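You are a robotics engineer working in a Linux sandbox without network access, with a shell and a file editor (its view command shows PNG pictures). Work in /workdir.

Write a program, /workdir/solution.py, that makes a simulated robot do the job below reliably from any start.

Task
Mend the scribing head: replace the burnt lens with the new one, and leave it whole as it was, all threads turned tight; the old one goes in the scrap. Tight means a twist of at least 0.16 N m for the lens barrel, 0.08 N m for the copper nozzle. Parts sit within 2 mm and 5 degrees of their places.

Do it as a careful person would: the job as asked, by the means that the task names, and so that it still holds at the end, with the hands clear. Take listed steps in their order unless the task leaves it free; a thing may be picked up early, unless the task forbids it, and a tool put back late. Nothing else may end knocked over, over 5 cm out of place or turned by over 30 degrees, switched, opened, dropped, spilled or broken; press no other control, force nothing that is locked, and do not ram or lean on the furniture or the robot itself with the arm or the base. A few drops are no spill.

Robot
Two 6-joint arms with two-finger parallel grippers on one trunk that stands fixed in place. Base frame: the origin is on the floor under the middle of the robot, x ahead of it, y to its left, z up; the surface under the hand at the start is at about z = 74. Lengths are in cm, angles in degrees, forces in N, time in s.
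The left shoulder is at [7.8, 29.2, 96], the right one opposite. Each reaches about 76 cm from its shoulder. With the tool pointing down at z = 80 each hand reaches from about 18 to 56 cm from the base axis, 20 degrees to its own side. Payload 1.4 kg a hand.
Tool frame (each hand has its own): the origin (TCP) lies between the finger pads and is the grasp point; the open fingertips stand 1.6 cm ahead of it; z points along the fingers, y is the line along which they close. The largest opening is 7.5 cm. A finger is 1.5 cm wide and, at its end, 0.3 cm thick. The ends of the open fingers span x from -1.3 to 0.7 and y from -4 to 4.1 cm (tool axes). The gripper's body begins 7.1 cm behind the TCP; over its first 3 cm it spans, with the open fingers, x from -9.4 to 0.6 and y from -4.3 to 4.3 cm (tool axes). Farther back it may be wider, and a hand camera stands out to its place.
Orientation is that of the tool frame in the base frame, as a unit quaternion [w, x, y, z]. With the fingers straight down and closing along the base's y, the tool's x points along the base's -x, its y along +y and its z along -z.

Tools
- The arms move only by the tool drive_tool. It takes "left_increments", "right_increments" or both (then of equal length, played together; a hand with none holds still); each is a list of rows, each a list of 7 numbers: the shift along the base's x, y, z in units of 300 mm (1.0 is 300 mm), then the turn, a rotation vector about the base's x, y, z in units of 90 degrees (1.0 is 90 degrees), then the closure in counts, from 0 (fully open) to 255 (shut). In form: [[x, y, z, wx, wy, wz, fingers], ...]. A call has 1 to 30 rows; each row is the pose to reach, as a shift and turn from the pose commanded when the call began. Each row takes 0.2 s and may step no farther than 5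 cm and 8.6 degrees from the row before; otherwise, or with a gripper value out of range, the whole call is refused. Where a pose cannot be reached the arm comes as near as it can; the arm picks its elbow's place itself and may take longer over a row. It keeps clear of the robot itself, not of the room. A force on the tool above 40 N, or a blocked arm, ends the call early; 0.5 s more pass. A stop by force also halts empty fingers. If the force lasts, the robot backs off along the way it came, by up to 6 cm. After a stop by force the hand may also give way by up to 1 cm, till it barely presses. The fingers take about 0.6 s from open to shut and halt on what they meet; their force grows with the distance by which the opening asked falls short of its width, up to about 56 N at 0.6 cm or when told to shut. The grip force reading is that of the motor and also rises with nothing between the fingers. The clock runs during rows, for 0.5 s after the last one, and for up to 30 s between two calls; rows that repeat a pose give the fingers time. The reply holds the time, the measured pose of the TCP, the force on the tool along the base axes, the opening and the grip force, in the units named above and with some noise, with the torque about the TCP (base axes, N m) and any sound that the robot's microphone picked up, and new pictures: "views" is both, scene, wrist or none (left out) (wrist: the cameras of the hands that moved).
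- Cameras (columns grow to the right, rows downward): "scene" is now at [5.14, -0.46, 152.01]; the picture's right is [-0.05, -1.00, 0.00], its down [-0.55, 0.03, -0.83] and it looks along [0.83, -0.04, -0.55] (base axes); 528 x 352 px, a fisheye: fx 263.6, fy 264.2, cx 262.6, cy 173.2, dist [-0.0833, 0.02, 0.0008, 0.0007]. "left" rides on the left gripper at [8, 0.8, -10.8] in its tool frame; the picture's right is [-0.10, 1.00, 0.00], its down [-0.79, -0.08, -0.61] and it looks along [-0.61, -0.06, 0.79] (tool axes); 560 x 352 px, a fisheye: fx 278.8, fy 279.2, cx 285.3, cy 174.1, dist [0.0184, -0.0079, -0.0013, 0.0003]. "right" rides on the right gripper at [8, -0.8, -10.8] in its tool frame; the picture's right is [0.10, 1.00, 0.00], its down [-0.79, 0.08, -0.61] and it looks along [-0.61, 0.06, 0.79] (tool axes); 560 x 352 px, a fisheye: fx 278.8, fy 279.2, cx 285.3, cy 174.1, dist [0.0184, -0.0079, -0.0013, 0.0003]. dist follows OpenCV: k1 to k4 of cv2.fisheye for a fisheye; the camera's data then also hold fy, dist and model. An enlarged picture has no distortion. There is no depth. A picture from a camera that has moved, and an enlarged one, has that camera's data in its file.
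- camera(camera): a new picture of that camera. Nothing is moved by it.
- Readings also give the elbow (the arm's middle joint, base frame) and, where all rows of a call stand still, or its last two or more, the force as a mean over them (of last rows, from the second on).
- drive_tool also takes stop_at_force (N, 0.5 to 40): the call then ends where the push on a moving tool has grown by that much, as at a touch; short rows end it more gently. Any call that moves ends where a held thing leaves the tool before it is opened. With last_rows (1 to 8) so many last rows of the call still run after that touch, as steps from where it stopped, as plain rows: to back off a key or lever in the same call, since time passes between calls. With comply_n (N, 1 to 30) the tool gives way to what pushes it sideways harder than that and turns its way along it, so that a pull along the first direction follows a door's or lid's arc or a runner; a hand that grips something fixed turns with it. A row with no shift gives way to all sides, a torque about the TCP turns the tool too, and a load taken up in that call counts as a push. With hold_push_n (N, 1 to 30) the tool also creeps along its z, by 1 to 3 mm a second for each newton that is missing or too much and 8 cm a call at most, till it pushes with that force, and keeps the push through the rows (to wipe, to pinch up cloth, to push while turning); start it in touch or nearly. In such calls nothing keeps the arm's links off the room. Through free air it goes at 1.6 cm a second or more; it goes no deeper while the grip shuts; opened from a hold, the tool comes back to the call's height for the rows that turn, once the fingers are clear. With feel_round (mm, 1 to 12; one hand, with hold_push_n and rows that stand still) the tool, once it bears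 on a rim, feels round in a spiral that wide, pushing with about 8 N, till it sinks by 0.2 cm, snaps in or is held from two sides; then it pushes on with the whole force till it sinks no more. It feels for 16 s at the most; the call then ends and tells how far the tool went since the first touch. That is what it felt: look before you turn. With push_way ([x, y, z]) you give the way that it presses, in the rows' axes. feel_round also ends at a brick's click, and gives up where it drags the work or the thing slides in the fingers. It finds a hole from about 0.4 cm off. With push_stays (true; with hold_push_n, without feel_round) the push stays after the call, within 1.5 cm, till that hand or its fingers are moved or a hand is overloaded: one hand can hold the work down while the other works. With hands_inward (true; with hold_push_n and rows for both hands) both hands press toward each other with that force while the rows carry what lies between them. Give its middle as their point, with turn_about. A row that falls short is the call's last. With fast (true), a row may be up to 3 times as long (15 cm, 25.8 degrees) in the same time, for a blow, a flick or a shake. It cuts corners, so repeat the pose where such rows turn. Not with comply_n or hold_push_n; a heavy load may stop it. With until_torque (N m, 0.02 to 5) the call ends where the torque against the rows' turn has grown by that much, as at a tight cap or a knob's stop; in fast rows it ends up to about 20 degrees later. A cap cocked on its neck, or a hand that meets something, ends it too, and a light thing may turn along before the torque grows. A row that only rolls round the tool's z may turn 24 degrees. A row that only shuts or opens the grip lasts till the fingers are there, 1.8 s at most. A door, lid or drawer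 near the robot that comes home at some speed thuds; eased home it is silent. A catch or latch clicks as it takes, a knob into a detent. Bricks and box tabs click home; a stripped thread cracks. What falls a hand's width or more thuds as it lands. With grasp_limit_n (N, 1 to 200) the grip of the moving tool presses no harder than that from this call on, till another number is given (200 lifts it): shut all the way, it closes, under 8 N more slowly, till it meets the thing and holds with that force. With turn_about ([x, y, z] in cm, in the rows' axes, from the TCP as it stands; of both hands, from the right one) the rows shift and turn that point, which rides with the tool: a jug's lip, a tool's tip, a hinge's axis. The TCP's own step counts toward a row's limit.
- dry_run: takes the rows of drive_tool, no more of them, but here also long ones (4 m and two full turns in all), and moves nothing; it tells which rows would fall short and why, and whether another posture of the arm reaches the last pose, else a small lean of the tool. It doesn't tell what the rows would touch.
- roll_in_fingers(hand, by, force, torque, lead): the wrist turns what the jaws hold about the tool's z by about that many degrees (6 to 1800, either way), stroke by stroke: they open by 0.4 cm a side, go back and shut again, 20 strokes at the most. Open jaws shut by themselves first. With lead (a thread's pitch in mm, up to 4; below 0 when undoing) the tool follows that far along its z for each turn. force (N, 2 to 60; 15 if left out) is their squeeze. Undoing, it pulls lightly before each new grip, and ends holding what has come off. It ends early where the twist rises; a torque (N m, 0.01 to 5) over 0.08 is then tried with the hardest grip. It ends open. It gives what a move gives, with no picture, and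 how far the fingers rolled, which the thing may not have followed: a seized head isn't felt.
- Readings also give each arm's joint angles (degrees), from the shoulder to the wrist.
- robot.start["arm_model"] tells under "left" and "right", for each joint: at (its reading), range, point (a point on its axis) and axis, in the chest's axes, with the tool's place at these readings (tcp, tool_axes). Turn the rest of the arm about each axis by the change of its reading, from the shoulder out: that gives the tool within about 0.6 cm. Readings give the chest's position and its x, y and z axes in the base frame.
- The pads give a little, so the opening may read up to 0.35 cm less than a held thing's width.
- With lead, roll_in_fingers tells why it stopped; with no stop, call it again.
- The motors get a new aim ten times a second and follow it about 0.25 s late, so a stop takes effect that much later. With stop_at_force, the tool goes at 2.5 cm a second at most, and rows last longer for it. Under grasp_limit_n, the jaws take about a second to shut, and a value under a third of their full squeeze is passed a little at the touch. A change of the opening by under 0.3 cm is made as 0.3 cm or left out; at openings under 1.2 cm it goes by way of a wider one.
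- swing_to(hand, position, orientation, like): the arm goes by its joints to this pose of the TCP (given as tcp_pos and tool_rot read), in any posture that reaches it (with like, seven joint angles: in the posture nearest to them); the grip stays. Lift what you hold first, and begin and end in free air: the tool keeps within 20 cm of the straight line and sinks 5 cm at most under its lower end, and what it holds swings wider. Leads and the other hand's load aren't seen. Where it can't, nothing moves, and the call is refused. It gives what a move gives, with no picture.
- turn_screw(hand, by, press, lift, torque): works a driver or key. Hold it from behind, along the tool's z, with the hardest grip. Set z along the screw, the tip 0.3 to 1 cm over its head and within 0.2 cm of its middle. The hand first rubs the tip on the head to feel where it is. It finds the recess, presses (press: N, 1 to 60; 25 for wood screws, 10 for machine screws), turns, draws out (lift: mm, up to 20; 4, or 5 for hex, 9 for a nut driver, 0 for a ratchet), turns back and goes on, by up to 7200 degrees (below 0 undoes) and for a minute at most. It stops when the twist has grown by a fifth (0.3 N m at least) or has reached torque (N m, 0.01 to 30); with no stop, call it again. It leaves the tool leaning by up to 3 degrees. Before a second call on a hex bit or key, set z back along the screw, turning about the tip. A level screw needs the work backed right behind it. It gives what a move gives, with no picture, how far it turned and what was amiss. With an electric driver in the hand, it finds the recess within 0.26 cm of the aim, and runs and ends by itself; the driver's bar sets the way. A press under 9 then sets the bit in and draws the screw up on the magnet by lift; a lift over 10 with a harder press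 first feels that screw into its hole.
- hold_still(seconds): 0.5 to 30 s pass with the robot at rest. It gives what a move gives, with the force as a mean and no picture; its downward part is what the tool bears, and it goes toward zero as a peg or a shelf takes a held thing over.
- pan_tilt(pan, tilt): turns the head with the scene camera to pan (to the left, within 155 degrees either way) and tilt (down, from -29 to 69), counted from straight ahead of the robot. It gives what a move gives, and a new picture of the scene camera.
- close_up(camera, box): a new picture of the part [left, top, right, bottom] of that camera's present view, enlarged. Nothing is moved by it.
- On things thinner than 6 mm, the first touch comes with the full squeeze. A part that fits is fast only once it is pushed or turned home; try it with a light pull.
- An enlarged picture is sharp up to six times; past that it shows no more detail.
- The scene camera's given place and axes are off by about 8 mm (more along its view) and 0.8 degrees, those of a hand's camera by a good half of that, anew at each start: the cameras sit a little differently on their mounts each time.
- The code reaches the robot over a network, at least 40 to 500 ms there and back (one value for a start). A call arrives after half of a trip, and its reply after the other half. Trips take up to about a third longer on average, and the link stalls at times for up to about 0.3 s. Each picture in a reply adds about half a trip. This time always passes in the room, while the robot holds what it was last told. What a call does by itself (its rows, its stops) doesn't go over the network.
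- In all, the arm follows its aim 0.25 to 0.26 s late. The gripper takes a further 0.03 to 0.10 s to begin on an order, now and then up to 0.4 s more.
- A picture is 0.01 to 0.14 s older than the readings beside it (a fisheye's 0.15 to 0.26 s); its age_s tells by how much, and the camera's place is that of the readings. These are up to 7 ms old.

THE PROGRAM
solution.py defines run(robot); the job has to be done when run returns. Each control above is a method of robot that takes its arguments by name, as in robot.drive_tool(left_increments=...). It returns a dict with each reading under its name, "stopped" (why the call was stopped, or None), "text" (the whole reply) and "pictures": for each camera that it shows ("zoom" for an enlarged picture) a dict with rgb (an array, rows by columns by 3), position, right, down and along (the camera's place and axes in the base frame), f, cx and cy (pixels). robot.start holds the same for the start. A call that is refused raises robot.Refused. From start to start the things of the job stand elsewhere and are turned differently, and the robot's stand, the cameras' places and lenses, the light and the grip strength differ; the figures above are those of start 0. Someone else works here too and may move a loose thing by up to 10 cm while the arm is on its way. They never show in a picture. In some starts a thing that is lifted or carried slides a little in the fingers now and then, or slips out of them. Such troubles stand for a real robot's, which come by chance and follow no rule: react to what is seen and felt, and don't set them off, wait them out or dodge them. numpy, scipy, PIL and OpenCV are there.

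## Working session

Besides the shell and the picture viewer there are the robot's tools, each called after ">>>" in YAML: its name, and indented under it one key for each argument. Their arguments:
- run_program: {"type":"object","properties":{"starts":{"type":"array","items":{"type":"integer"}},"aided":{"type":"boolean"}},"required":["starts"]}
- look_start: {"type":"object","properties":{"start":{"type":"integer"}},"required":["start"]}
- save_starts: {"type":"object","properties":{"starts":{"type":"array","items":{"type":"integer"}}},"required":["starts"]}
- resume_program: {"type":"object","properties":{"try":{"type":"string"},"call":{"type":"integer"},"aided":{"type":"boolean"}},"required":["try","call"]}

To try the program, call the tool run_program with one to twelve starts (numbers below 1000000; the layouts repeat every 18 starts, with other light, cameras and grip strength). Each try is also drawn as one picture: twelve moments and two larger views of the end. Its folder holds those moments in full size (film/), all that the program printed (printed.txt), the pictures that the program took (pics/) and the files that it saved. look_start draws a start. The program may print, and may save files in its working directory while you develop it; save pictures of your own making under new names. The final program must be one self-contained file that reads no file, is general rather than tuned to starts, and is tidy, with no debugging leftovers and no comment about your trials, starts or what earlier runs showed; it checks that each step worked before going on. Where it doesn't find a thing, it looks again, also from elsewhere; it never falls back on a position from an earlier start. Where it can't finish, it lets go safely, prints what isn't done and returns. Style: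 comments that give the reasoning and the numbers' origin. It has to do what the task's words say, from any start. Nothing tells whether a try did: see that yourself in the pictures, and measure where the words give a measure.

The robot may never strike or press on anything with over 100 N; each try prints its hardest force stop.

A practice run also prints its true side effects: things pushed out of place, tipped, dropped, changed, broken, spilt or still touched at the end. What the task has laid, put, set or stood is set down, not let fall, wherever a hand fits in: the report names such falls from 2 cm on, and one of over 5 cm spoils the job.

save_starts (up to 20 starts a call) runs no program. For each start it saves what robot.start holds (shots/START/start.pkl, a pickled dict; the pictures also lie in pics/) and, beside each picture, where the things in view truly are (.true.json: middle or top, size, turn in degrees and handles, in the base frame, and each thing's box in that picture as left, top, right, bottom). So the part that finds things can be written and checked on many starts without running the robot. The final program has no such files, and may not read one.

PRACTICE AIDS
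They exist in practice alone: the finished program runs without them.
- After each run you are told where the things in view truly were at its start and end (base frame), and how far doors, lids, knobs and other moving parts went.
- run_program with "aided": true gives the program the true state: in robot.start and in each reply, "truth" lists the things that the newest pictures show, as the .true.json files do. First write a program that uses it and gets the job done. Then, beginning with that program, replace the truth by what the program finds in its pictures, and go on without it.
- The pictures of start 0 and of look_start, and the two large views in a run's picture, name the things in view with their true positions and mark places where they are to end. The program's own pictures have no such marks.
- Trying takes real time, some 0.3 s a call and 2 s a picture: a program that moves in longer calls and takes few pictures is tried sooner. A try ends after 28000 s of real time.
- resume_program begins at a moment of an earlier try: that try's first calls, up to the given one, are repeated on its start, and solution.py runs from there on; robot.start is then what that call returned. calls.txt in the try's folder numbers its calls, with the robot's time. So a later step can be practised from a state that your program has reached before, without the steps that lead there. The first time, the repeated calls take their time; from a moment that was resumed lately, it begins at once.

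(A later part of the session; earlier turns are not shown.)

```bash
cd /workdir && for s in 22 23; do echo == $s; cut -c1-170 runs/017_start$s/dbg.txt | awk '/screw_on/{p=1} p' | grep -v "squeeze" | head -50; done; grep -n "recover\|!!" runs/017_*/dbg.txt | cut -c1-150
```

```text
== 22
 177  screw_on  t None
 178   route 22 to [ 28.35 -21.18  92.72] hd 132 lean 15 clear 1.6
 180   fit head 0.99 d [ 0.06  0.02  0.05  0.24 -0.12 -0.09] at [ 26.6  -19.22  74.12]
 182   fit head 0.96 d [-0.13  0.13 -0.07  0.25  0.18  0.  ] at [ 26.46 -19.09  74.06]
 186   lag [ 0.1  -0.14  0.14 -0.65 -0.27  0.13] F [-3.1 -3.3  7.7] M 0.06 hd -76.3 z 83.58
 189   fit head 0.96 d [ 0.06 -0.11  0.    0.01 -0.   -0.24] at [ 26.53 -19.2   74.06]
 192   lag [ 0.05  0.03  0.1  -0.07 -0.37  0.54] F [-2.5 -1.   4.1] M 0.02 hd -75.8 z 83.54
 195   fit head 0.96 d [ 0.05  0.04  0.01 -0.06 -0.06 -0.12] at [ 26.58 -19.17  74.07]
 199   TEXT ['stopped in row 3 (right hand): the torque grew by the amount asked; the commanded pose is now the measured one']
 199   lag [0. 0. 0. 0. 0. 0.] F [-1.5  0.2  1.1] M -0.03 hd 124.8 z 83.67
 200   !! a pose is out of the right arm's reach
 200  recover  t 341.8
 200   !! a pose is out of the right arm's reach
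 200  follow:761 < turn:1467 < shift_grip:1472 < screw_on:1526 < work:1583 < recover:1567 < recover:1667 < work:1585 < <lambda>:1676 < traced:1671 a pose is out of the ri
== 23
 188  screw_on  t None
 189   route 11 to [28.98  7.38 92.75] hd 40 lean 15 clear 2.4
 191   fit head 0.99 d [ 0.21 -0.03  0.   -0.1  -0.32 -0.11] at [31.13  9.12 74.09]
 193   fit head 0.97 d [ 0.15  0.05 -0.09  0.06  0.01  0.23] at [31.28  9.17 74.  ]
 195   lag [-0.16 -0.06  0.19 -0.24  0.73  0.6 ] F [ 0.5 -1.7  5.9] M 0.1 hd -127.4 z 83.55
 198   fit head 0.91 d [-0.05 -0.05  0.02  0.12 -0.14 -0.11] at [31.23  9.12 74.02]
 201   lag [-0.19 -0.14  0.16 -0.32  0.63  0.27] F [-2.5  0.7  5.6] M 0.0 hd -127.7 z 83.54
 204   fit head 0.91 d [-0.01 -0.    0.01  0.03 -0.01 -0.2 ] at [31.22  9.11 74.03]
 210   fit head 0.90 d [ 0.1   0.07  0.01 -0.02 -0.05 -1.14] at [31.32  9.18 74.03]
 213   lag [-0.14 -0.01  0.07 -0.32  0.33  0.67] F [-2.   0.1  5.3] M 0.05 hd -127.3 z 83.47
 216   fit head 0.91 d [-0.02 -0.    0.02  0.04  0.09  0.13] at [31.29  9.18 74.05]
 220   TEXT ['stopped in row 3 (left hand): the torque grew by the amount asked; the commanded pose is now the measured one']
 220   lag [0. 0. 0. 0. 0. 0.] F [-0.7  1.6  0. ] M -0.06 hd 42.8 z 83.6
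 223   fit head 0.96 d [ 0.02  0.02 -0.02 -0.09  0.05  0.22] at [31.31  9.2  74.04]
 226   lag [-0.09  0.04  0.6   0.06  0.05  0.11] F [ 0.58 -1.18 20.43] M 0.05 hd 42.9 z 83.45
 227   lag [-0.05  0.03  0.61  0.15  0.15  0.51] F [-2.7  1.6 17.4] M 0.07 hd 41.5 z 83.46
 228   lag [-0.07  0.02  0.61  0.09  0.08  0.58] F [-2.   1.3 17.5] M 0.04 hd 39.7 z 83.46
 229   lag [-0.07  0.01  0.61  0.18  0.08  0.24] F [-1.4  0.4 18.3] M 0.04 hd 37.5 z 83.46
 230   lag [-0.08 -0.    0.61  0.09  0.12  0.36] F [-2.6  2.2 18.2] M 0.09 hd 35.8 z 83.46
 231   lag [-0.07  0.04  0.58 -0.11  0.26 -0.  ] F [-0.8 -1.1 20.8] M 0.03 hd 33.6 z 83.43
 232   lag [-0.07 -0.    0.59  0.13  0.26  0.54] F [-3.6  2.  18.1] M 0.05 hd 32.3 z 83.44
 233   lag [-0.11 -0.01  0.59 -0.    0.17  0.32] F [-2.5  1.4 17.6] M 0.1 hd 30.3 z 83.44
 234   lag [-0.08 -0.02  0.58  0.2   0.4   0.62] F [-3.8  3.5 17.8] M 0.1 hd 28.7 z 83.43
 235   lag [-0.06 -0.    0.57  0.02  0.19  0.05] F [-3.9  2.1 18.4] M 0.08 hd 26.3 z 83.42
 236   lag [-0.04  0.    0.59  0.11  0.24  0.72] F [-2.7  2.  14.7] M 0.07 hd 25.2 z 83.44
 237   lag [-0.07 -0.02  0.57  0.28  0.45  0.34] F [-3.8  2.5 17.7] M 0.06 hd 23.0 z 83.41
 238   lag [-0.08 -0.04  0.55  0.16  0.23  0.28] F [-2.6  1.9 17.1] M 0.07 hd 21.1 z 83.4
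 239   lag [-0.05 -0.    0.54  0.24  0.4   0.82] F [-1.6  0.7 18.6] M 0.04 hd 19.8 z 83.39
 240   lag [-0.1  -0.04  0.54  0.16  0.09  0.41] F [-0.3 -0.4 18.9] M 0.05 hd 17.5 z 83.39
 241   lag [-0.03  0.01  0.52  0.03  0.1   0.03] F [-2.5  0.7 18.2] M 0.06 hd 15.3 z 83.37
 242   lag [-0.08 -0.06  0.53  0.12  0.26  0.59] F [-3.1  2.2 14.8] M 0.05 hd 14.0 z 83.38
 243   lag [-0.05 -0.04  0.53  0.2   0.3   0.35] F [-3.6  2.8 14.1] M 0.05 hd 12.0 z 83.38
 244   lag [-0.08 -0.08  0.53  0.15  0.21  0.43] F [-2.5  2.8 15.3] M 0.05 hd 10.2 z 83.37
 245   lag [-0.06 -0.06  0.52  0.21  0.11  0.42] F [-3.2  0.9 14.8] M 0.05 hd 8.4 z 83.37
 246   lag [-0.15  0.11 -0.03  0.48  0.71  0.03] F [-2.9  2.2 -6.3] M 0.01 hd 8.4 z 83.66
 249   fit head 0.95 d [-0.22  0.29  0.02  0.11 -0.18 -0.14] at [31.1   9.48 74.05]
 252   lag [-0.18 -0.04  0.19 -0.37  0.63  0.64] F [-1.9 -1.9  6.3] M 0.06 hd -127.3 z 83.6
 255   fit head 0.92 d [-0.06 -0.03 -0.03 -0.02  0.08 -0.16] at [31.03  9.45 74.03]
 258   TEXT ['stopped in row 14 (left hand): the torque grew by the amount asked; the commanded pose is now the measured one']
 258   lag [0. 0. 0. 0. 0. 0.] F [ 2.5 -0.8  3. ] M -0.26 hd -112.3 z 83.62
 261   fit head 0.95 d [-0.25  0.07  0.02 -0.52  0.32  1.94] at [30.78  9.53 74.05]
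 264   lag [0.05 0.07 0.63 0.01 0.14 0.95] F [ 0.13  0.3  20.43] M -0.08 hd -77.0 z 83.49
 265   lag [ 0.02 -0.01  0.62  0.16  0.23  2.6 ] F [-3.4  2.6 19.6] M 0.12 hd -77.2 z 83.48
 266   lag [-0.01 -0.04  0.61 -0.23  0.03  3.12] F [-4.1  1.9 18.7] M 0.21 hd -78.5 z 83.47
 267   lag [ 0.   -0.05  0.61 -0.09  0.21  3.02] F [-2.9  2.5 18.7] M 0.2 hd -80.4 z 83.47
 268   lag [-0.01 -0.06  0.61 -0.11  0.13  3.55] F [-3.2  1.3 19. ] M 0.24 hd -81.7 z 83.47
 269   lag [-0.03 -0.07  0.58 -0.06  0.21  3.39] F [ 0.3  0.8 22. ] M 0.27 hd -83.7 z 83.44
 270   lag [-0.01 -0.07  0.59 -0.25  0.37  3.3 ] F [-3.2  2.8 17.8] M 0.32 hd -85.6 z 83.45
 271   lag [ 0.   -0.07  0.57 -0.03  0.45  3.14] F [-4.   2.7 20.5] M 0.23 hd -87.6 z 83.42
 272   lag [-0.02 -0.1   0.58  0.03  0.35  4.07] F [-1.4  2.  16.8] M 0.37 hd -88.5 z 83.44
runs/017_start2/dbg.txt:189: 245   !! the head can't be seen between the fingers
runs/017_start2/dbg.txt:190: 245  recover  t None
runs/017_start2/dbg.txt:191: 245   !! the head can't be seen between the fingers
runs/017_start2/dbg.txt:192: 245  shift_grip:1475 < screw_on:1526 < work:1583 < recover:1567 < recover:1667 < work:1585 < <lambda>:1676 < traced:1671 
runs/017_start22/dbg.txt:166: 200   !! a pose is out of the right arm's reach
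runs/017_start22/dbg.txt:167: 200  recover  t 341.8
runs/017_start22/dbg.txt:168: 200   !! a pose is out of the right arm's reach
runs/017_start22/dbg.txt:169: 200  follow:761 < turn:1467 < shift_grip:1472 < screw_on:1526 < work:1583 < recover:1567 < recover:1667 < work:1585 < <l
```

```bash
cd /workdir && for s in 23:273 18:338; do echo == $s; cut -c1-150 runs/017_start${s%:*}/dbg.txt | awk -v n=${s#*:} '$1>=n' | sed 's/lag \[[^]]* \([-0-9.]* *\)\]/lagrot \1/' | head -60; done
```

```text
== 23:273
 273   lagrot 5.13 F [-0.5 -0.3 18.6] M 0.58 hd -89.3 z 83.43
 274   lagrot 5.06 F [-1.32 -0.31 18.1 ] M 0.54 hd -89.3 z 83.43
 275   lagrot 5.04 F [-3.3  1.  17.7] M 0.57 hd -91.2 z 83.38
 276   lagrot 5.04 F [-2.39  1.52 17.06] M 0.56 hd -91.2 z 83.38
 277   lagrot 1.13 F [ 1.5  0.  -5. ] M 0.03 hd -90.1 z 83.6
 279    TRUE scribing head [30.1, 9.0, 76.6] y-6 t0; lens [30.1, 9.0, 79.7] y-26 t0; lens barrel [30.1, 9.0, 82.7] y59 t0; spacer ring [30.2, 8.7, 81.
 279  tighten_nozzle  t 476.4
 280   route 17 to [29.76  8.7  92.58] hd 40 lean 15 clear 2.5
 282   fit head 0.98 d [ 0.23  0.09  0.04  0.38 -0.21 -0.08] at [31.01  9.62 74.08]
 284   fit head 0.96 d [ 0.11  0.12 -0.03  0.09 -0.    0.32] at [31.12  9.74 74.05]
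 288   squeeze (56, 2.43) True 2.38
 289   lagrot 0.01 F [ 1.65 -1.12  6.37] M -0.14 hd 40.4 z 88.17
 290   lagrot 0.62 F [ 2.2 -1.3  6.2] M -0.07 hd 40.3 z 88.17
 291   lagrot 1.24 F [ 2.1 -1.2  9.6] M 0.04 hd 40.2 z 88.17
 292   lagrot 1.97 F [ 1.8 -1.1  7. ] M 0.11 hd 40.2 z 88.18
 293   lagrot 2.33 F [0.1 0.4 6.8] M 0.21 hd 39.8 z 88.17
 294   lagrot 2.93 F [-1.3  0.5  8.2] M 0.37 hd 39.7 z 88.13
 295   lagrot 2.93 F [-1.93  0.39  7.32] M 0.29 hd 39.7 z 88.13
 298   lagrot 1.03 F [ 0.7 -0.5 -0.7] M -0.04 hd 40.7 z 92.31
 298    TRUE scribing head [30.0, 9.0, 76.6] y-5 t0; lens [30.0, 9.0, 79.7] y-25 t0; lens barrel [30.0, 9.0, 82.7] y60 t0; spacer ring [30.2, 8.7, 81.
 298  route 11 to [ 28.54  38.22 101.  ] hd 20 lean 0 clear 3.4
== 18:338
 338   lagrot 0.85 F [-4.1  2.4  7.1] M 0.07 hd 48.5 z 83.37
 339   lagrot 2.22 F [-3.3  0.4  7.3] M 0.31 hd 48.0 z 83.37
 340   lagrot 2.81 F [ 2. -3.  9.] M 0.49 hd 46.8 z 83.38
 341   lagrot 3.08 F [ 1.1 -4.1  9.1] M 0.52 hd 45.2 z 83.38
 342   lagrot 2.11 F [ 6.  -4.6  9.8] M 0.3 hd 42.4 z 83.41
 343   lagrot 2.82 F [ 0.2 -1.3  8.7] M 0.42 hd 41.3 z 83.36
 344   lagrot 2.11 F [ 2.6 -2.9 10. ] M 0.35 hd 38.7 z 83.38
 345   lagrot 2.62 F [ 2.5 -2.7 10.1] M 0.44 hd 37.4 z 83.37
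 346   lagrot 2.29 F [-6.9  4.9  7.5] M 0.3 hd 35.2 z 83.34
 347   lagrot 3.03 F [ 2.7 -3.3  9.8] M 0.48 hd 34.2 z 83.36
 348   lagrot 2.95 F [-4.6  1.7  6.9] M 0.45 hd 32.2 z 83.34
 349   lagrot 4.18 F [ 0.9 -2.3  9. ] M 0.59 hd 31.6 z 83.37
 350   lagrot 4.07 F [ 0.74 -2.39  8.54] M 0.6 hd 31.5 z 83.37
 353    TRUE scribing head [47.3, 0.4, 76.6] y-32 t0; lens [47.3, 0.3, 79.7] y-47 t0; lens barrel [47.3, 0.4, 82.7] y33 t0; spacer ring [48.2, 1.5, 81
 353  tighten_nozzle  t 543.4
 354   route 2 to [45.7   0.02 92.49] hd 20 lean 15 clear 2.6
 356   fit head 0.45 d [ -0.22   0.37   0.06   1.26   0.73 -12.5 ] at [46.84  0.9  74.04]
 356   seek head t None
 357    scan [('head', [46.8, 0.5, 74.0])]
 357   route 2 to [45.59  0.26 92.57] hd 12 lean 15 clear 2.6
 359   fit head 0.99 d [-0.02 -0.09  0.04 -0.27 -0.14 -0.46] at [46.83  0.46 74.09]
 361   fit head 0.99 d [-0.01  0.17 -0.04  0.33 -0.08  0.33] at [46.82  0.63 74.05]
 365   squeeze (56, 2.43) True 2.36
 366   lagrot  F [ 1.37 -0.65  4.9 ] M -0.1 hd 12.1 z 88.35
 367   lagrot 0.49 F [ 6.6 -5.   5.7] M 0.0 hd 12.0 z 88.38
 368   lagrot 1.12 F [ 2.6 -2.5  6.1] M 0.03 hd 11.9 z 88.35
 369   lagrot  F [-5.7  3.4  2.9] M 0.13 hd 11.5 z 88.32
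 370   lagrot 1.88 F [ 2.8 -4.1  6.9] M 0.18 hd 11.1 z 88.33
 371   lagrot 2.38 F [-5.5  3.6  1.5] M 0.21 hd 10.9 z 88.31
 372   lagrot 2.19 F [ 2.6 -1.6  5.3] M 0.28 hd 10.0 z 88.31
 373   lagrot 2.08 F [ 2.28 -2.37  6.28] M 0.24 hd 9.9 z 88.31
 376    TRUE scribing head [47.3, 0.4, 76.6] y-32 t0; lens [47.3, 0.3, 79.7] y-48 t0; lens barrel [47.3, 0.4, 82.7] y33 t0; spacer ring [48.2, 1.5, 81
 376  route 15 to [ 28.54  38.2  101.  ] hd 20 lean 0 clear 3.2
```

```bash
cd /workdir && python3 - <<'E'
import pickle,glob,collections,re
C=collections.Counter(); K=collections.Counter()
for f in glob.glob('runs/*/log.pkl'):
    for n,k,r in pickle.load(open(f,'rb')):
        K.update(r.keys())
        for l in r.get('text','').split('\n'):
            if l and not l.startswith(('left_','right_','chest','head pan','clock','left joints','right joints')): C[re.sub(r'[-\d.]+','#',l)[:150]]+=1
for l,c in C.most_common(30): print(c,l)
print(dict(K))
E
for s in 2 18 22 23; do echo == $s; grep -h "TRUE" runs/017_start$s/dbg.txt | sed 's/; \(spacer\|cover\|gas\)[^;]*//g; s/; lens \[[^;]*//; s/; burnt[^;]*//' | cut -c1-130 | sed -n '2p;7,9p'; grep -h " off " runs/017_start$s/dbg.txt | sed 's/array//; s/\(\.[0-9][0-9]\)[0-9]*/\1/g' | tr -s ' ' | tr '\n' ' '; echo; done
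```

```text
570 # times; it has an f, cx and cy of its own
115 stops so far: #, the hardest at # N
18 taken
5 stopped in row # (left hand): the torque grew by the amount asked; the commanded pose is now the measured one
3 stopped in row # (right hand): the torque grew by the amount asked; the commanded pose is now the measured one
2 fingers rolled: #
2 strokes: #
2 right hand out of reach, approached as far as the arm can: row # (row #: joint # at its end (# is at the shoulder); short by # cm and # degrees)
2 stopped in row # (right hand): the force on the tool passed its limit at # N (the readings are from after the stop); the commanded pose is now the mea
1 stopped: the arm has no room for the strokes
1 stopped in row # (left hand): the held thing left the tool; the commanded pose is now the measured one
{'stopped': 2249, 'text': 2249, 'clock': 1664, 'left_tcp_pos': 1664, 'left_tool_rot': 1664, 'left_contact_force': 1664, 'left_moment': 1664, 'left_opening': 1664, 'left_grip_force': 1664, 'left_joint angles': 1664, 'left_elbow': 1664, 'right_tcp_pos': 1664, 'right_tool_rot': 1664, 'right_contact_force': 1664, 'right_moment': 1664, 'right_opening': 1664, 'right_grip_force': 1664, 'right_joint angles': 1664, 'right_elbow': 1664, 'chest position': 1664, 'chest axes': 1664, 'head pan, tilt': 1664, 'truth': 2249, 'pictures': 2249, 'arm_model': 36, "left joints allow a turn about the tool's z of": 772, "right joints allow a turn about the tool's z of": 822, '2.50 times; it has an f, cx and cy of its own': 16, '2.52 times; it has an f, cx and cy of its own': 22, 'left_mean force': 513, 'right_mean force': 513, 'taken': 18, '2.94 times; it has an f, cx and cy of its own': 1, '2.46 times; it has an f, cx and cy of its own': 6, '2.47 times; it has an f, cx and cy of its own': 2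, 'fingers rolled': 2, 'strokes': 2, '2.11 times; it has an f, cx and cy of its own': 11, '1.74 times; it has an f, cx and cy of its own': 5, '2.23 times; it has an f, cx and cy of its own': 1, '2.59 times; it has an f, cx and cy of its own': 2, '2.60 times; it has an f, cx and cy of its own': 3, '2.95 times; it has an f, cx and cy of its own': 1, '2.30 times; it has an f, cx and cy of its own': 3, '1.44 times; it has an f, cx and cy of its own': 10, '1.53 times; it has an f, cx and cy of its own': 11, '1.52 times; it has an f, cx and cy of its own': 7, '1.50 times; it has an f, cx and cy of its own': 3, '1.49 times; it has an f, cx and cy of its own': 10, '1.47 times; it has an f, cx and cy of its own': 2, '2.01 times; it has an f, cx and cy of its own': 1, '3.38 times; it has an f, cx and cy of its own': 3, '1.77 times; it has an f, cx and cy of its own': 10, '1.84 times; it has an f, cx and cy of its own': 2, '3.54 times; it has an f, cx and cy of its own': 4, '4.60 times; it has an f, cx and cy of its own': 1, '2.32 times; it has an f, cx and cy of its own': 4, '1.26 times; it has an f, cx and cy of its own': 2, '4.75 times; it has an f, cx and cy of its own': 1, '5.35 times; it has an f, cx and cy of its own': 1, '2.61 times; it has an f, cx and cy of its own': 3, '3.02 times; it has an f, cx and cy of its own': 1, '2.35 times; it has an f, cx and cy of its own': 1, '1.54 times; it has an f, cx and cy of its own': 3, '1.51 times; it has an f, cx and cy of its own': 11, '2.42 times; it has an f, cx and cy of its own': 3, '2.06 times; it has an f, cx and cy of its own': 1, '3.49 times; it has an f, cx and cy of its own': 2, '1.83 times; it has an f, cx and cy of its own': 6, '1.86 times; it has an f, cx and cy of its own': 4, '3.51 times; it has an f, cx and cy of its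 own': 1, '4.47 times; it has an f, cx and cy of its own': 1, 'stops so far': 118, '2.36 times; it has an f, cx and cy of its own': 9, '1.82 times; it has an f, cx and cy of its own': 1, '2.04 times; it has an f, cx and cy of its own': 2, '1.91 times; it has an f, cx and cy of its own': 3, '1.90 times; it has an f, cx and cy of its own': 3, 'stopped in row 6 (right hand)': 1, '1.66 times; it has an f, cx and cy of its own': 2, '1.96 times; it has an f, cx and cy of its own': 1, '1.71 times; it has an f, cx and cy of its own': 2, '1.72 times; it has an f, cx and cy of its own': 2, '2.62 times; it has an f, cx and cy of its own': 3, '3.03 times; it has an f, cx and cy of its own': 1, '2.37 times; it has an f, cx and cy of its own': 2, '1.55 times; it has an f, cx and cy of its own': 5, '1.56 times; it has an f, cx and cy of its own': 1, '1.48 times; it has an f, cx and cy of its own': 3, '1.87 times; it has an f, cx and cy of its own': 3, '1.95 times; it has an f, cx and cy of its own': 5, '4.59 times; it has an f, cx and cy of its own': 1, '2.34 times; it has an f, cx and cy of its own': 4, '2.39 times; it has an f, cx and cy of its own': 1, '2.54 times; it has an f, cx and cy of its own': 2, '1.34 times; it has an f, cx and cy of its own': 5, '4.63 times; it has an f, cx and cy of its own': 2, '5.12 times; it has an f, cx and cy of its own': 1, '4.98 times; it has an f, cx and cy of its own': 1, '2.44 times; it has an f, cx and cy of its own': 2, '2.84 times; it has an f, cx and cy of its own': 1, '3.48 times; it has an f, cx and cy of its own': 1, '3.73 times; it has an f, cx and cy of its own': 1, '1.93 times; it has an f, cx and cy of its own': 4, '1.94 times; it has an f, cx and cy of its own': 6, '2.66 times; it has an f, cx and cy of its own': 1, '2.80 times; it has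 an f, cx and cy of its own': 2, '2.14 times; it has an f, cx and cy of its own': 1, '2.69 times; it has an f, cx and cy of its own': 1, 'stopped in row 2 (left hand)': 1, '1.57 times; it has an f, cx and cy of its own': 5, 'stopped in row 3 (left hand)': 3, '1.60 times; it has an f, cx and cy of its own': 1, '1.58 times; it has an f, cx and cy of its own': 1, '2.26 times; it has an f, cx and cy of its own': 5, '2.51 times; it has an f, cx and cy of its own': 3, 'right hand out of reach, approached as far as the arm can': 2, '3.52 times; it has an f, cx and cy of its own': 2, '3.55 times; it has an f, cx and cy of its own': 4, '3.25 times; it has an f, cx and cy of its own': 2, '3.34 times; it has an f, cx and cy of its own': 13, '3.45 times; it has an f, cx and cy of its own': 1, '2.10 times; it has an f, cx and cy of its own': 3, '1.76 times; it has an f, cx and cy of its own': 8, '2.12 times; it has an f, cx and cy of its own': 1, '2.40 times; it has an f, cx and cy of its own': 1, '2.41 times; it has an f, cx and cy of its own': 3, '2.81 times; it has an f, cx and cy of its own': 3, '2.19 times; it has an f, cx and cy of its own': 3, '1.30 times; it has an f, cx and cy of its own': 3, '1.36 times; it has an f, cx and cy of its own': 9, '1.35 times; it has an f, cx and cy of its own': 6, '1.33 times; it has an f, cx and cy of its own': 4, '1.32 times; it has an f, cx and cy of its own': 1, '2.16 times; it has an f, cx and cy of its own': 3, '1.73 times; it has an f, cx and cy of its own': 3, '3.09 times; it has an f, cx and cy of its own': 1, '2.20 times; it has an f, cx and cy of its own': 2, '1.69 times; it has an f, cx and cy of its own': 3, '1.75 times; it has an f, cx and cy of its own': 6, '3.19 times; it has an f, cx and cy of its own': 2, '4.22 times; it has an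 f, cx and cy of its own': 2, '2.13 times; it has an f, cx and cy of its own': 3, '2.17 times; it has an f, cx and cy of its own': 4, '2.25 times; it has an f, cx and cy of its own': 5, '1.08 times; it has an f, cx and cy of its own': 2, '4.17 times; it has an f, cx and cy of its own': 1, '4.87 times; it has an f, cx and cy of its own': 1, '3.56 times; it has an f, cx and cy of its own': 1, '4.71 times; it has an f, cx and cy of its own': 1, '2.24 times; it has an f, cx and cy of its own': 2, '2.27 times; it has an f, cx and cy of its own': 5, '2.29 times; it has an f, cx and cy of its own': 2, '3.40 times; it has an f, cx and cy of its own': 1, '2.58 times; it has an f, cx and cy of its own': 3, '1.78 times; it has an f, cx and cy of its own': 1, '1.28 times; it has an f, cx and cy of its own': 1, '1.37 times; it has an f, cx and cy of its own': 6, '1.38 times; it has an f, cx and cy of its own': 3, 'stopped in row 14 (left hand)': 1, '2.03 times; it has an f, cx and cy of its own': 1, '2.49 times; it has an f, cx and cy of its own': 3, '2.86 times; it has an f, cx and cy of its own': 1, '1.41 times; it has an f, cx and cy of its own': 10, '1.39 times; it has an f, cx and cy of its own': 1, '3.21 times; it has an f, cx and cy of its own': 5, '3.30 times; it has an f, cx and cy of its own': 2, '4.27 times; it has an f, cx and cy of its own': 1, '2.97 times; it has an f, cx and cy of its own': 2, '2.02 times; it has an f, cx and cy of its own': 1, '3.39 times; it has an f, cx and cy of its own': 1, '2.31 times; it has an f, cx and cy of its own': 2, '1.81 times; it has an f, cx and cy of its own': 1, '3.61 times; it has an f, cx and cy of its own': 1, '4.70 times; it has an f, cx and cy of its own': 1, '4.80 times; it has an f, cx and cy of its own': 1, '5.33 times; it has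 an f, cx and cy of its own': 1, '4.93 times; it has an f, cx and cy of its own': 1, '3.58 times; it has an f, cx and cy of its own': 1, '3.81 times; it has an f, cx and cy of its own': 1, '1.92 times; it has an f, cx and cy of its own': 4, '2.72 times; it has an f, cx and cy of its own': 1, '2.77 times; it has an f, cx and cy of its own': 3, 'stopped in row 10 (right hand)': 1, '2.96 times; it has an f, cx and cy of its own': 1, '3.22 times; it has an f, cx and cy of its own': 1, '2.82 times; it has an f, cx and cy of its own': 3, '5.52 times; it has an f, cx and cy of its own': 1, '4.18 times; it has an f, cx and cy of its own': 1, '3.90 times; it has an f, cx and cy of its own': 1, '4.40 times; it has an f, cx and cy of its own': 1, '3.47 times; it has an f, cx and cy of its own': 3, '3.28 times; it has an f, cx and cy of its own': 3, '1.98 times; it has an f, cx and cy of its own': 3, '4.34 times; it has an f, cx and cy of its own': 1, '4.12 times; it has an f, cx and cy of its own': 2, '4.07 times; it has an f, cx and cy of its own': 3, '2.53 times; it has an f, cx and cy of its own': 1, '5.18 times; it has an f, cx and cy of its own': 1, '5.46 times; it has an f, cx and cy of its own': 1, '5.82 times; it has an f, cx and cy of its own': 1, '1.65 times; it has an f, cx and cy of its own': 1, '5.43 times; it has an f, cx and cy of its own': 1, '2.93 times; it has an f, cx and cy of its own': 1, '5.58 times; it has an f, cx and cy of its own': 1, '4.76 times; it has an f, cx and cy of its own': 1, '5.79 times; it has an f, cx and cy of its own': 1, '5.77 times; it has an f, cx and cy of its own': 2, 'stopped in row 3 (right hand)': 2, 'stopped in row 4 (right hand)': 1, '1.68 times; it has an f, cx and cy of its own': 1, '1.67 times; it has an f, cx and cy of its own':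 1, '1.70 times; it has an f, cx and cy of its own': 8, '1.64 times; it has an f, cx and cy of its own': 1, '2.43 times; it has an f, cx and cy of its own': 1, '1.29 times; it has an f, cx and cy of its own': 1, '2.22 times; it has an f, cx and cy of its own': 3, '3.14 times; it has an f, cx and cy of its own': 1, '2.21 times; it has an f, cx and cy of its own': 2, '1.63 times; it has an f, cx and cy of its own': 1, '3.13 times; it has an f, cx and cy of its own': 1, '2.18 times; it has an f, cx and cy of its own': 2, '4.15 times; it has an f, cx and cy of its own': 1, '4.81 times; it has an f, cx and cy of its own': 2, '3.62 times; it has an f, cx and cy of its own': 1, '4.73 times; it has an f, cx and cy of its own': 1, '3.17 times; it has an f, cx and cy of its own': 1, '2.56 times; it has an f, cx and cy of its own': 1, '1.79 times; it has an f, cx and cy of its own': 1, 'stopped in row 8 (left hand)': 1, '5.85 times; it has an f, cx and cy of its own': 1, '2.64 times; it has an f, cx and cy of its own': 2, '5.70 times; it has an f, cx and cy of its own': 5, '5.86 times; it has an f, cx and cy of its own': 5, '2.92 times; it has an f, cx and cy of its own': 8, '2.90 times; it has an f, cx and cy of its own': 1, '3.15 times; it has an f, cx and cy of its own': 1, '3.27 times; it has an f, cx and cy of its own': 2, '2.85 times; it has an f, cx and cy of its own': 1, '1.43 times; it has an f, cx and cy of its own': 7, '1.40 times; it has an f, cx and cy of its own': 1, '4.39 times; it has an f, cx and cy of its own': 1, '1.24 times; it has an f, cx and cy of its own': 1, '5.27 times; it has an f, cx and cy of its own': 1, '3.50 times; it has an f, cx and cy of its own': 1, '2.48 times; it has an f, cx and cy of its own': 1, '2.87 times; it has an f, cx and cy of its own':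 1, '1.97 times; it has an f, cx and cy of its own': 1, '1.42 times; it has an f, cx and cy of its own': 3}
== 2
  63    TRUE scribing head [40.4, -15.2, 76.6] y-138 t0; lens barrel [40.5, -15.2, 83.0] y-74 t0
 153    TRUE scribing head [40.4, -15.2, 76.6] y-138 t0; lens barrel [30.4, -7.8, 78.4] y-55 t0
 175    TRUE scribing head [40.4, -15.2, 76.6] y-138 t0; lens barrel [40.4, -15.2, 83.0] y-74 t0
 127 off (([-0.02, -0.04, 2.1 ]), 0.16)  129 off (([-0.1 , -0. , 0.85]), 0.27)  131 off (([-0.07, -0.01, 0.65]), 0.32)  133 off (([ 0.12, -0.06, -0.16]), 0.23)  136 off (([-0.04, -0.03, -0.04]), 0.78)  146 off (([ 0.06, -0.03, 2.01]), 0.37)  148 off (([-0.04, -0.01, 0.8 ]), 0.45)  150 off (([-0.05, 0.02, -0.07]), 0.60)  153 off (([-0.07, 0.01, -0.07]), 0.57)  163 off (([ 0.18, -0.04, 7.56]), 0.85)  165 off (([-0.13, 0.19, 6.38]), 0.67)  167 off (([-0. , -0.01, 6.46]), 0.12)  172 off (([ 0.04, -0.01, 0.08]), 2.11)  175 off (([-0.01, -0.01, 0.01]), 0.18) 
== 18
  74    TRUE scribing head [48.3, 1.6, 76.6] y-9 t0; lens barrel [48.3, 1.5, 83.0] y57 t0
 172    TRUE scribing head [48.3, 1.6, 76.6] y-9 t0; lens barrel [36.3, 7.6, 78.4] y54 t0
 194    TRUE scribing head [48.3, 1.6, 76.6] y-9 t0; lens barrel [48.3, 1.6, 83.0] y57 t0
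 353    TRUE scribing head [47.3, 0.4, 76.6] y-32 t0; lens barrel [47.3, 0.4, 82.7] y33 t0
 140 off (([0.01, 0.35, 2.12]), 1.09)  142 off (([0.06, 0.01, 0.85]), 0.70)  144 off (([-0.11, 0.07, -0.11]), 0.63)  147 off (([ 0.01, 0.01, -0.05]), 0.20)  158 off (([-0.06, -0.2 , 2.02]), 0.28)  160 off (([ 0.06, -0.22, 0.77]), 0.65)  162 off (([ 0.12, -0.07, 0.55]), 0.12)  164 off (([ 0.08, -0.06, 0.58]), 0.19)  166 off (([-0.13, 0.04, 0.91]), 0.60)  169 off (([-0.06, 0.05, 0.01]), 0.02)  172 off (([-0.02, 0.02, -0.03]), 1.25)  182 off (([ 0.1 , -0.27, 7.92]), 0.70)  184 off (([ 0.27, -0.12, 6.31]), 0.77)  186 off (([ 0.05, -0. , 6.53]), 0.04)  191 off (([-0.02, -0.03, 0.01]), 0.76)  194 off (([ 0. , -0.1 , 0.13]), 0.94) 
== 22
  63    TRUE scribing head [26.6, -18.7, 76.6] y-85 t0; lens barrel [26.6, -18.7, 83.0] y-15 t0
 151    TRUE scribing head [26.6, -18.7, 76.6] y-85 t0; lens barrel [32.3, -7.0, 78.4] y15 t0
 177    TRUE scribing head [26.6, -18.7, 76.6] y-85 t0; lens barrel [26.6, -18.7, 83.0] y-13 t0
 126 off (([ 0.05, -0.2 , 1.85]), 0.49)  128 off (([-0.01, -0.01, 0.7 ]), 0.53)  130 off (([ 0.12, -0.08, -0.17]), 0.24)  133 off (([ 0.01, 0.04, -0.05]), 0.55)  144 off (([0.06, 0.04, 1.77]), 0.52)  146 off (([0.08, 0.03, 0.68]), 0.17)  148 off (([ 0.06, 0.1 , -0.08]), 0.72)  151 off (([ 0.07, 0.1 , -0.08]), 0.76)  160 off (([-0.08, 0. , 7.49]), 1.47)  162 off (([-0.21, 0.2 , 6.48]), 0.52)  164 off (([-0.11, 0.01, 6.52]), 0.17)  166 off (([-0.04, -0.09, 6.44]), 0.15)  168 off (([-0.07, -0.08, 6.47]), 0.30)  174 off (([-0. , 0. , -0.06]), 0.30)  177 off (([-0.01, 0.01, -0.04]), 0.02) 
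== 23
  70    TRUE scribing head [30.2, 8.5, 76.6] y-7 t0; lens barrel [30.2, 8.5, 83.0] y59 t0
 166    TRUE scribing head [30.2, 8.5, 76.6] y-7 t0; lens barrel [37.9, -1.2, 78.4] y80 t0
 188    TRUE scribing head [30.2, 8.5, 76.6] y-7 t0; lens barrel [30.2, 8.5, 83.0] y59 t0
 279    TRUE scribing head [30.1, 9.0, 76.6] y-6 t0; lens barrel [30.1, 9.0, 82.7] y59 t0
 132 off (([-0.16, 0.12, 1.92]), 0.57)  134 off (([-0.06, 0.08, 0.58]), 0.65)  136 off (([-0.07, 0.09, 0.57]), 0.62)  138 off (([ 0.1 , -0.14, 0.8 ]), 0.62)  140 off (([0.01, 0.05, 0.77]), 0.39)  142 off (([-0.01, 0.07, -0.09]), 0.08)  145 off (([ 0.04, 0.02, -0.06]), 0.50)  155 off (([0.16, 0.16, 1.55]), 0.58)  157 off (([-0.04, 0.23, 0.71]), 0.19)  159 off (([0.12, 0.06, 0.61]), 0.22)  161 off (([ 0.04, -0.03, 0.63]), 0.16)  163 off (([ 0.01, -0.07, -0.04]), 0.65)  166 off (([ 0.01, -0.08, -0.07]), 0.82)  176 off (([0.34, 0.05, 7.8 ]), 1.07)  178 off (([ 0.1 , -0.08, 6.52]), 0.50)  180 off (([ 0. , -0. , 6.38]), 0.24)  185 off (([-0.03, 0.03, -0.08]), 0.03)  188 off (([-0. , 0.01, -0.06]), 0.12) 
```

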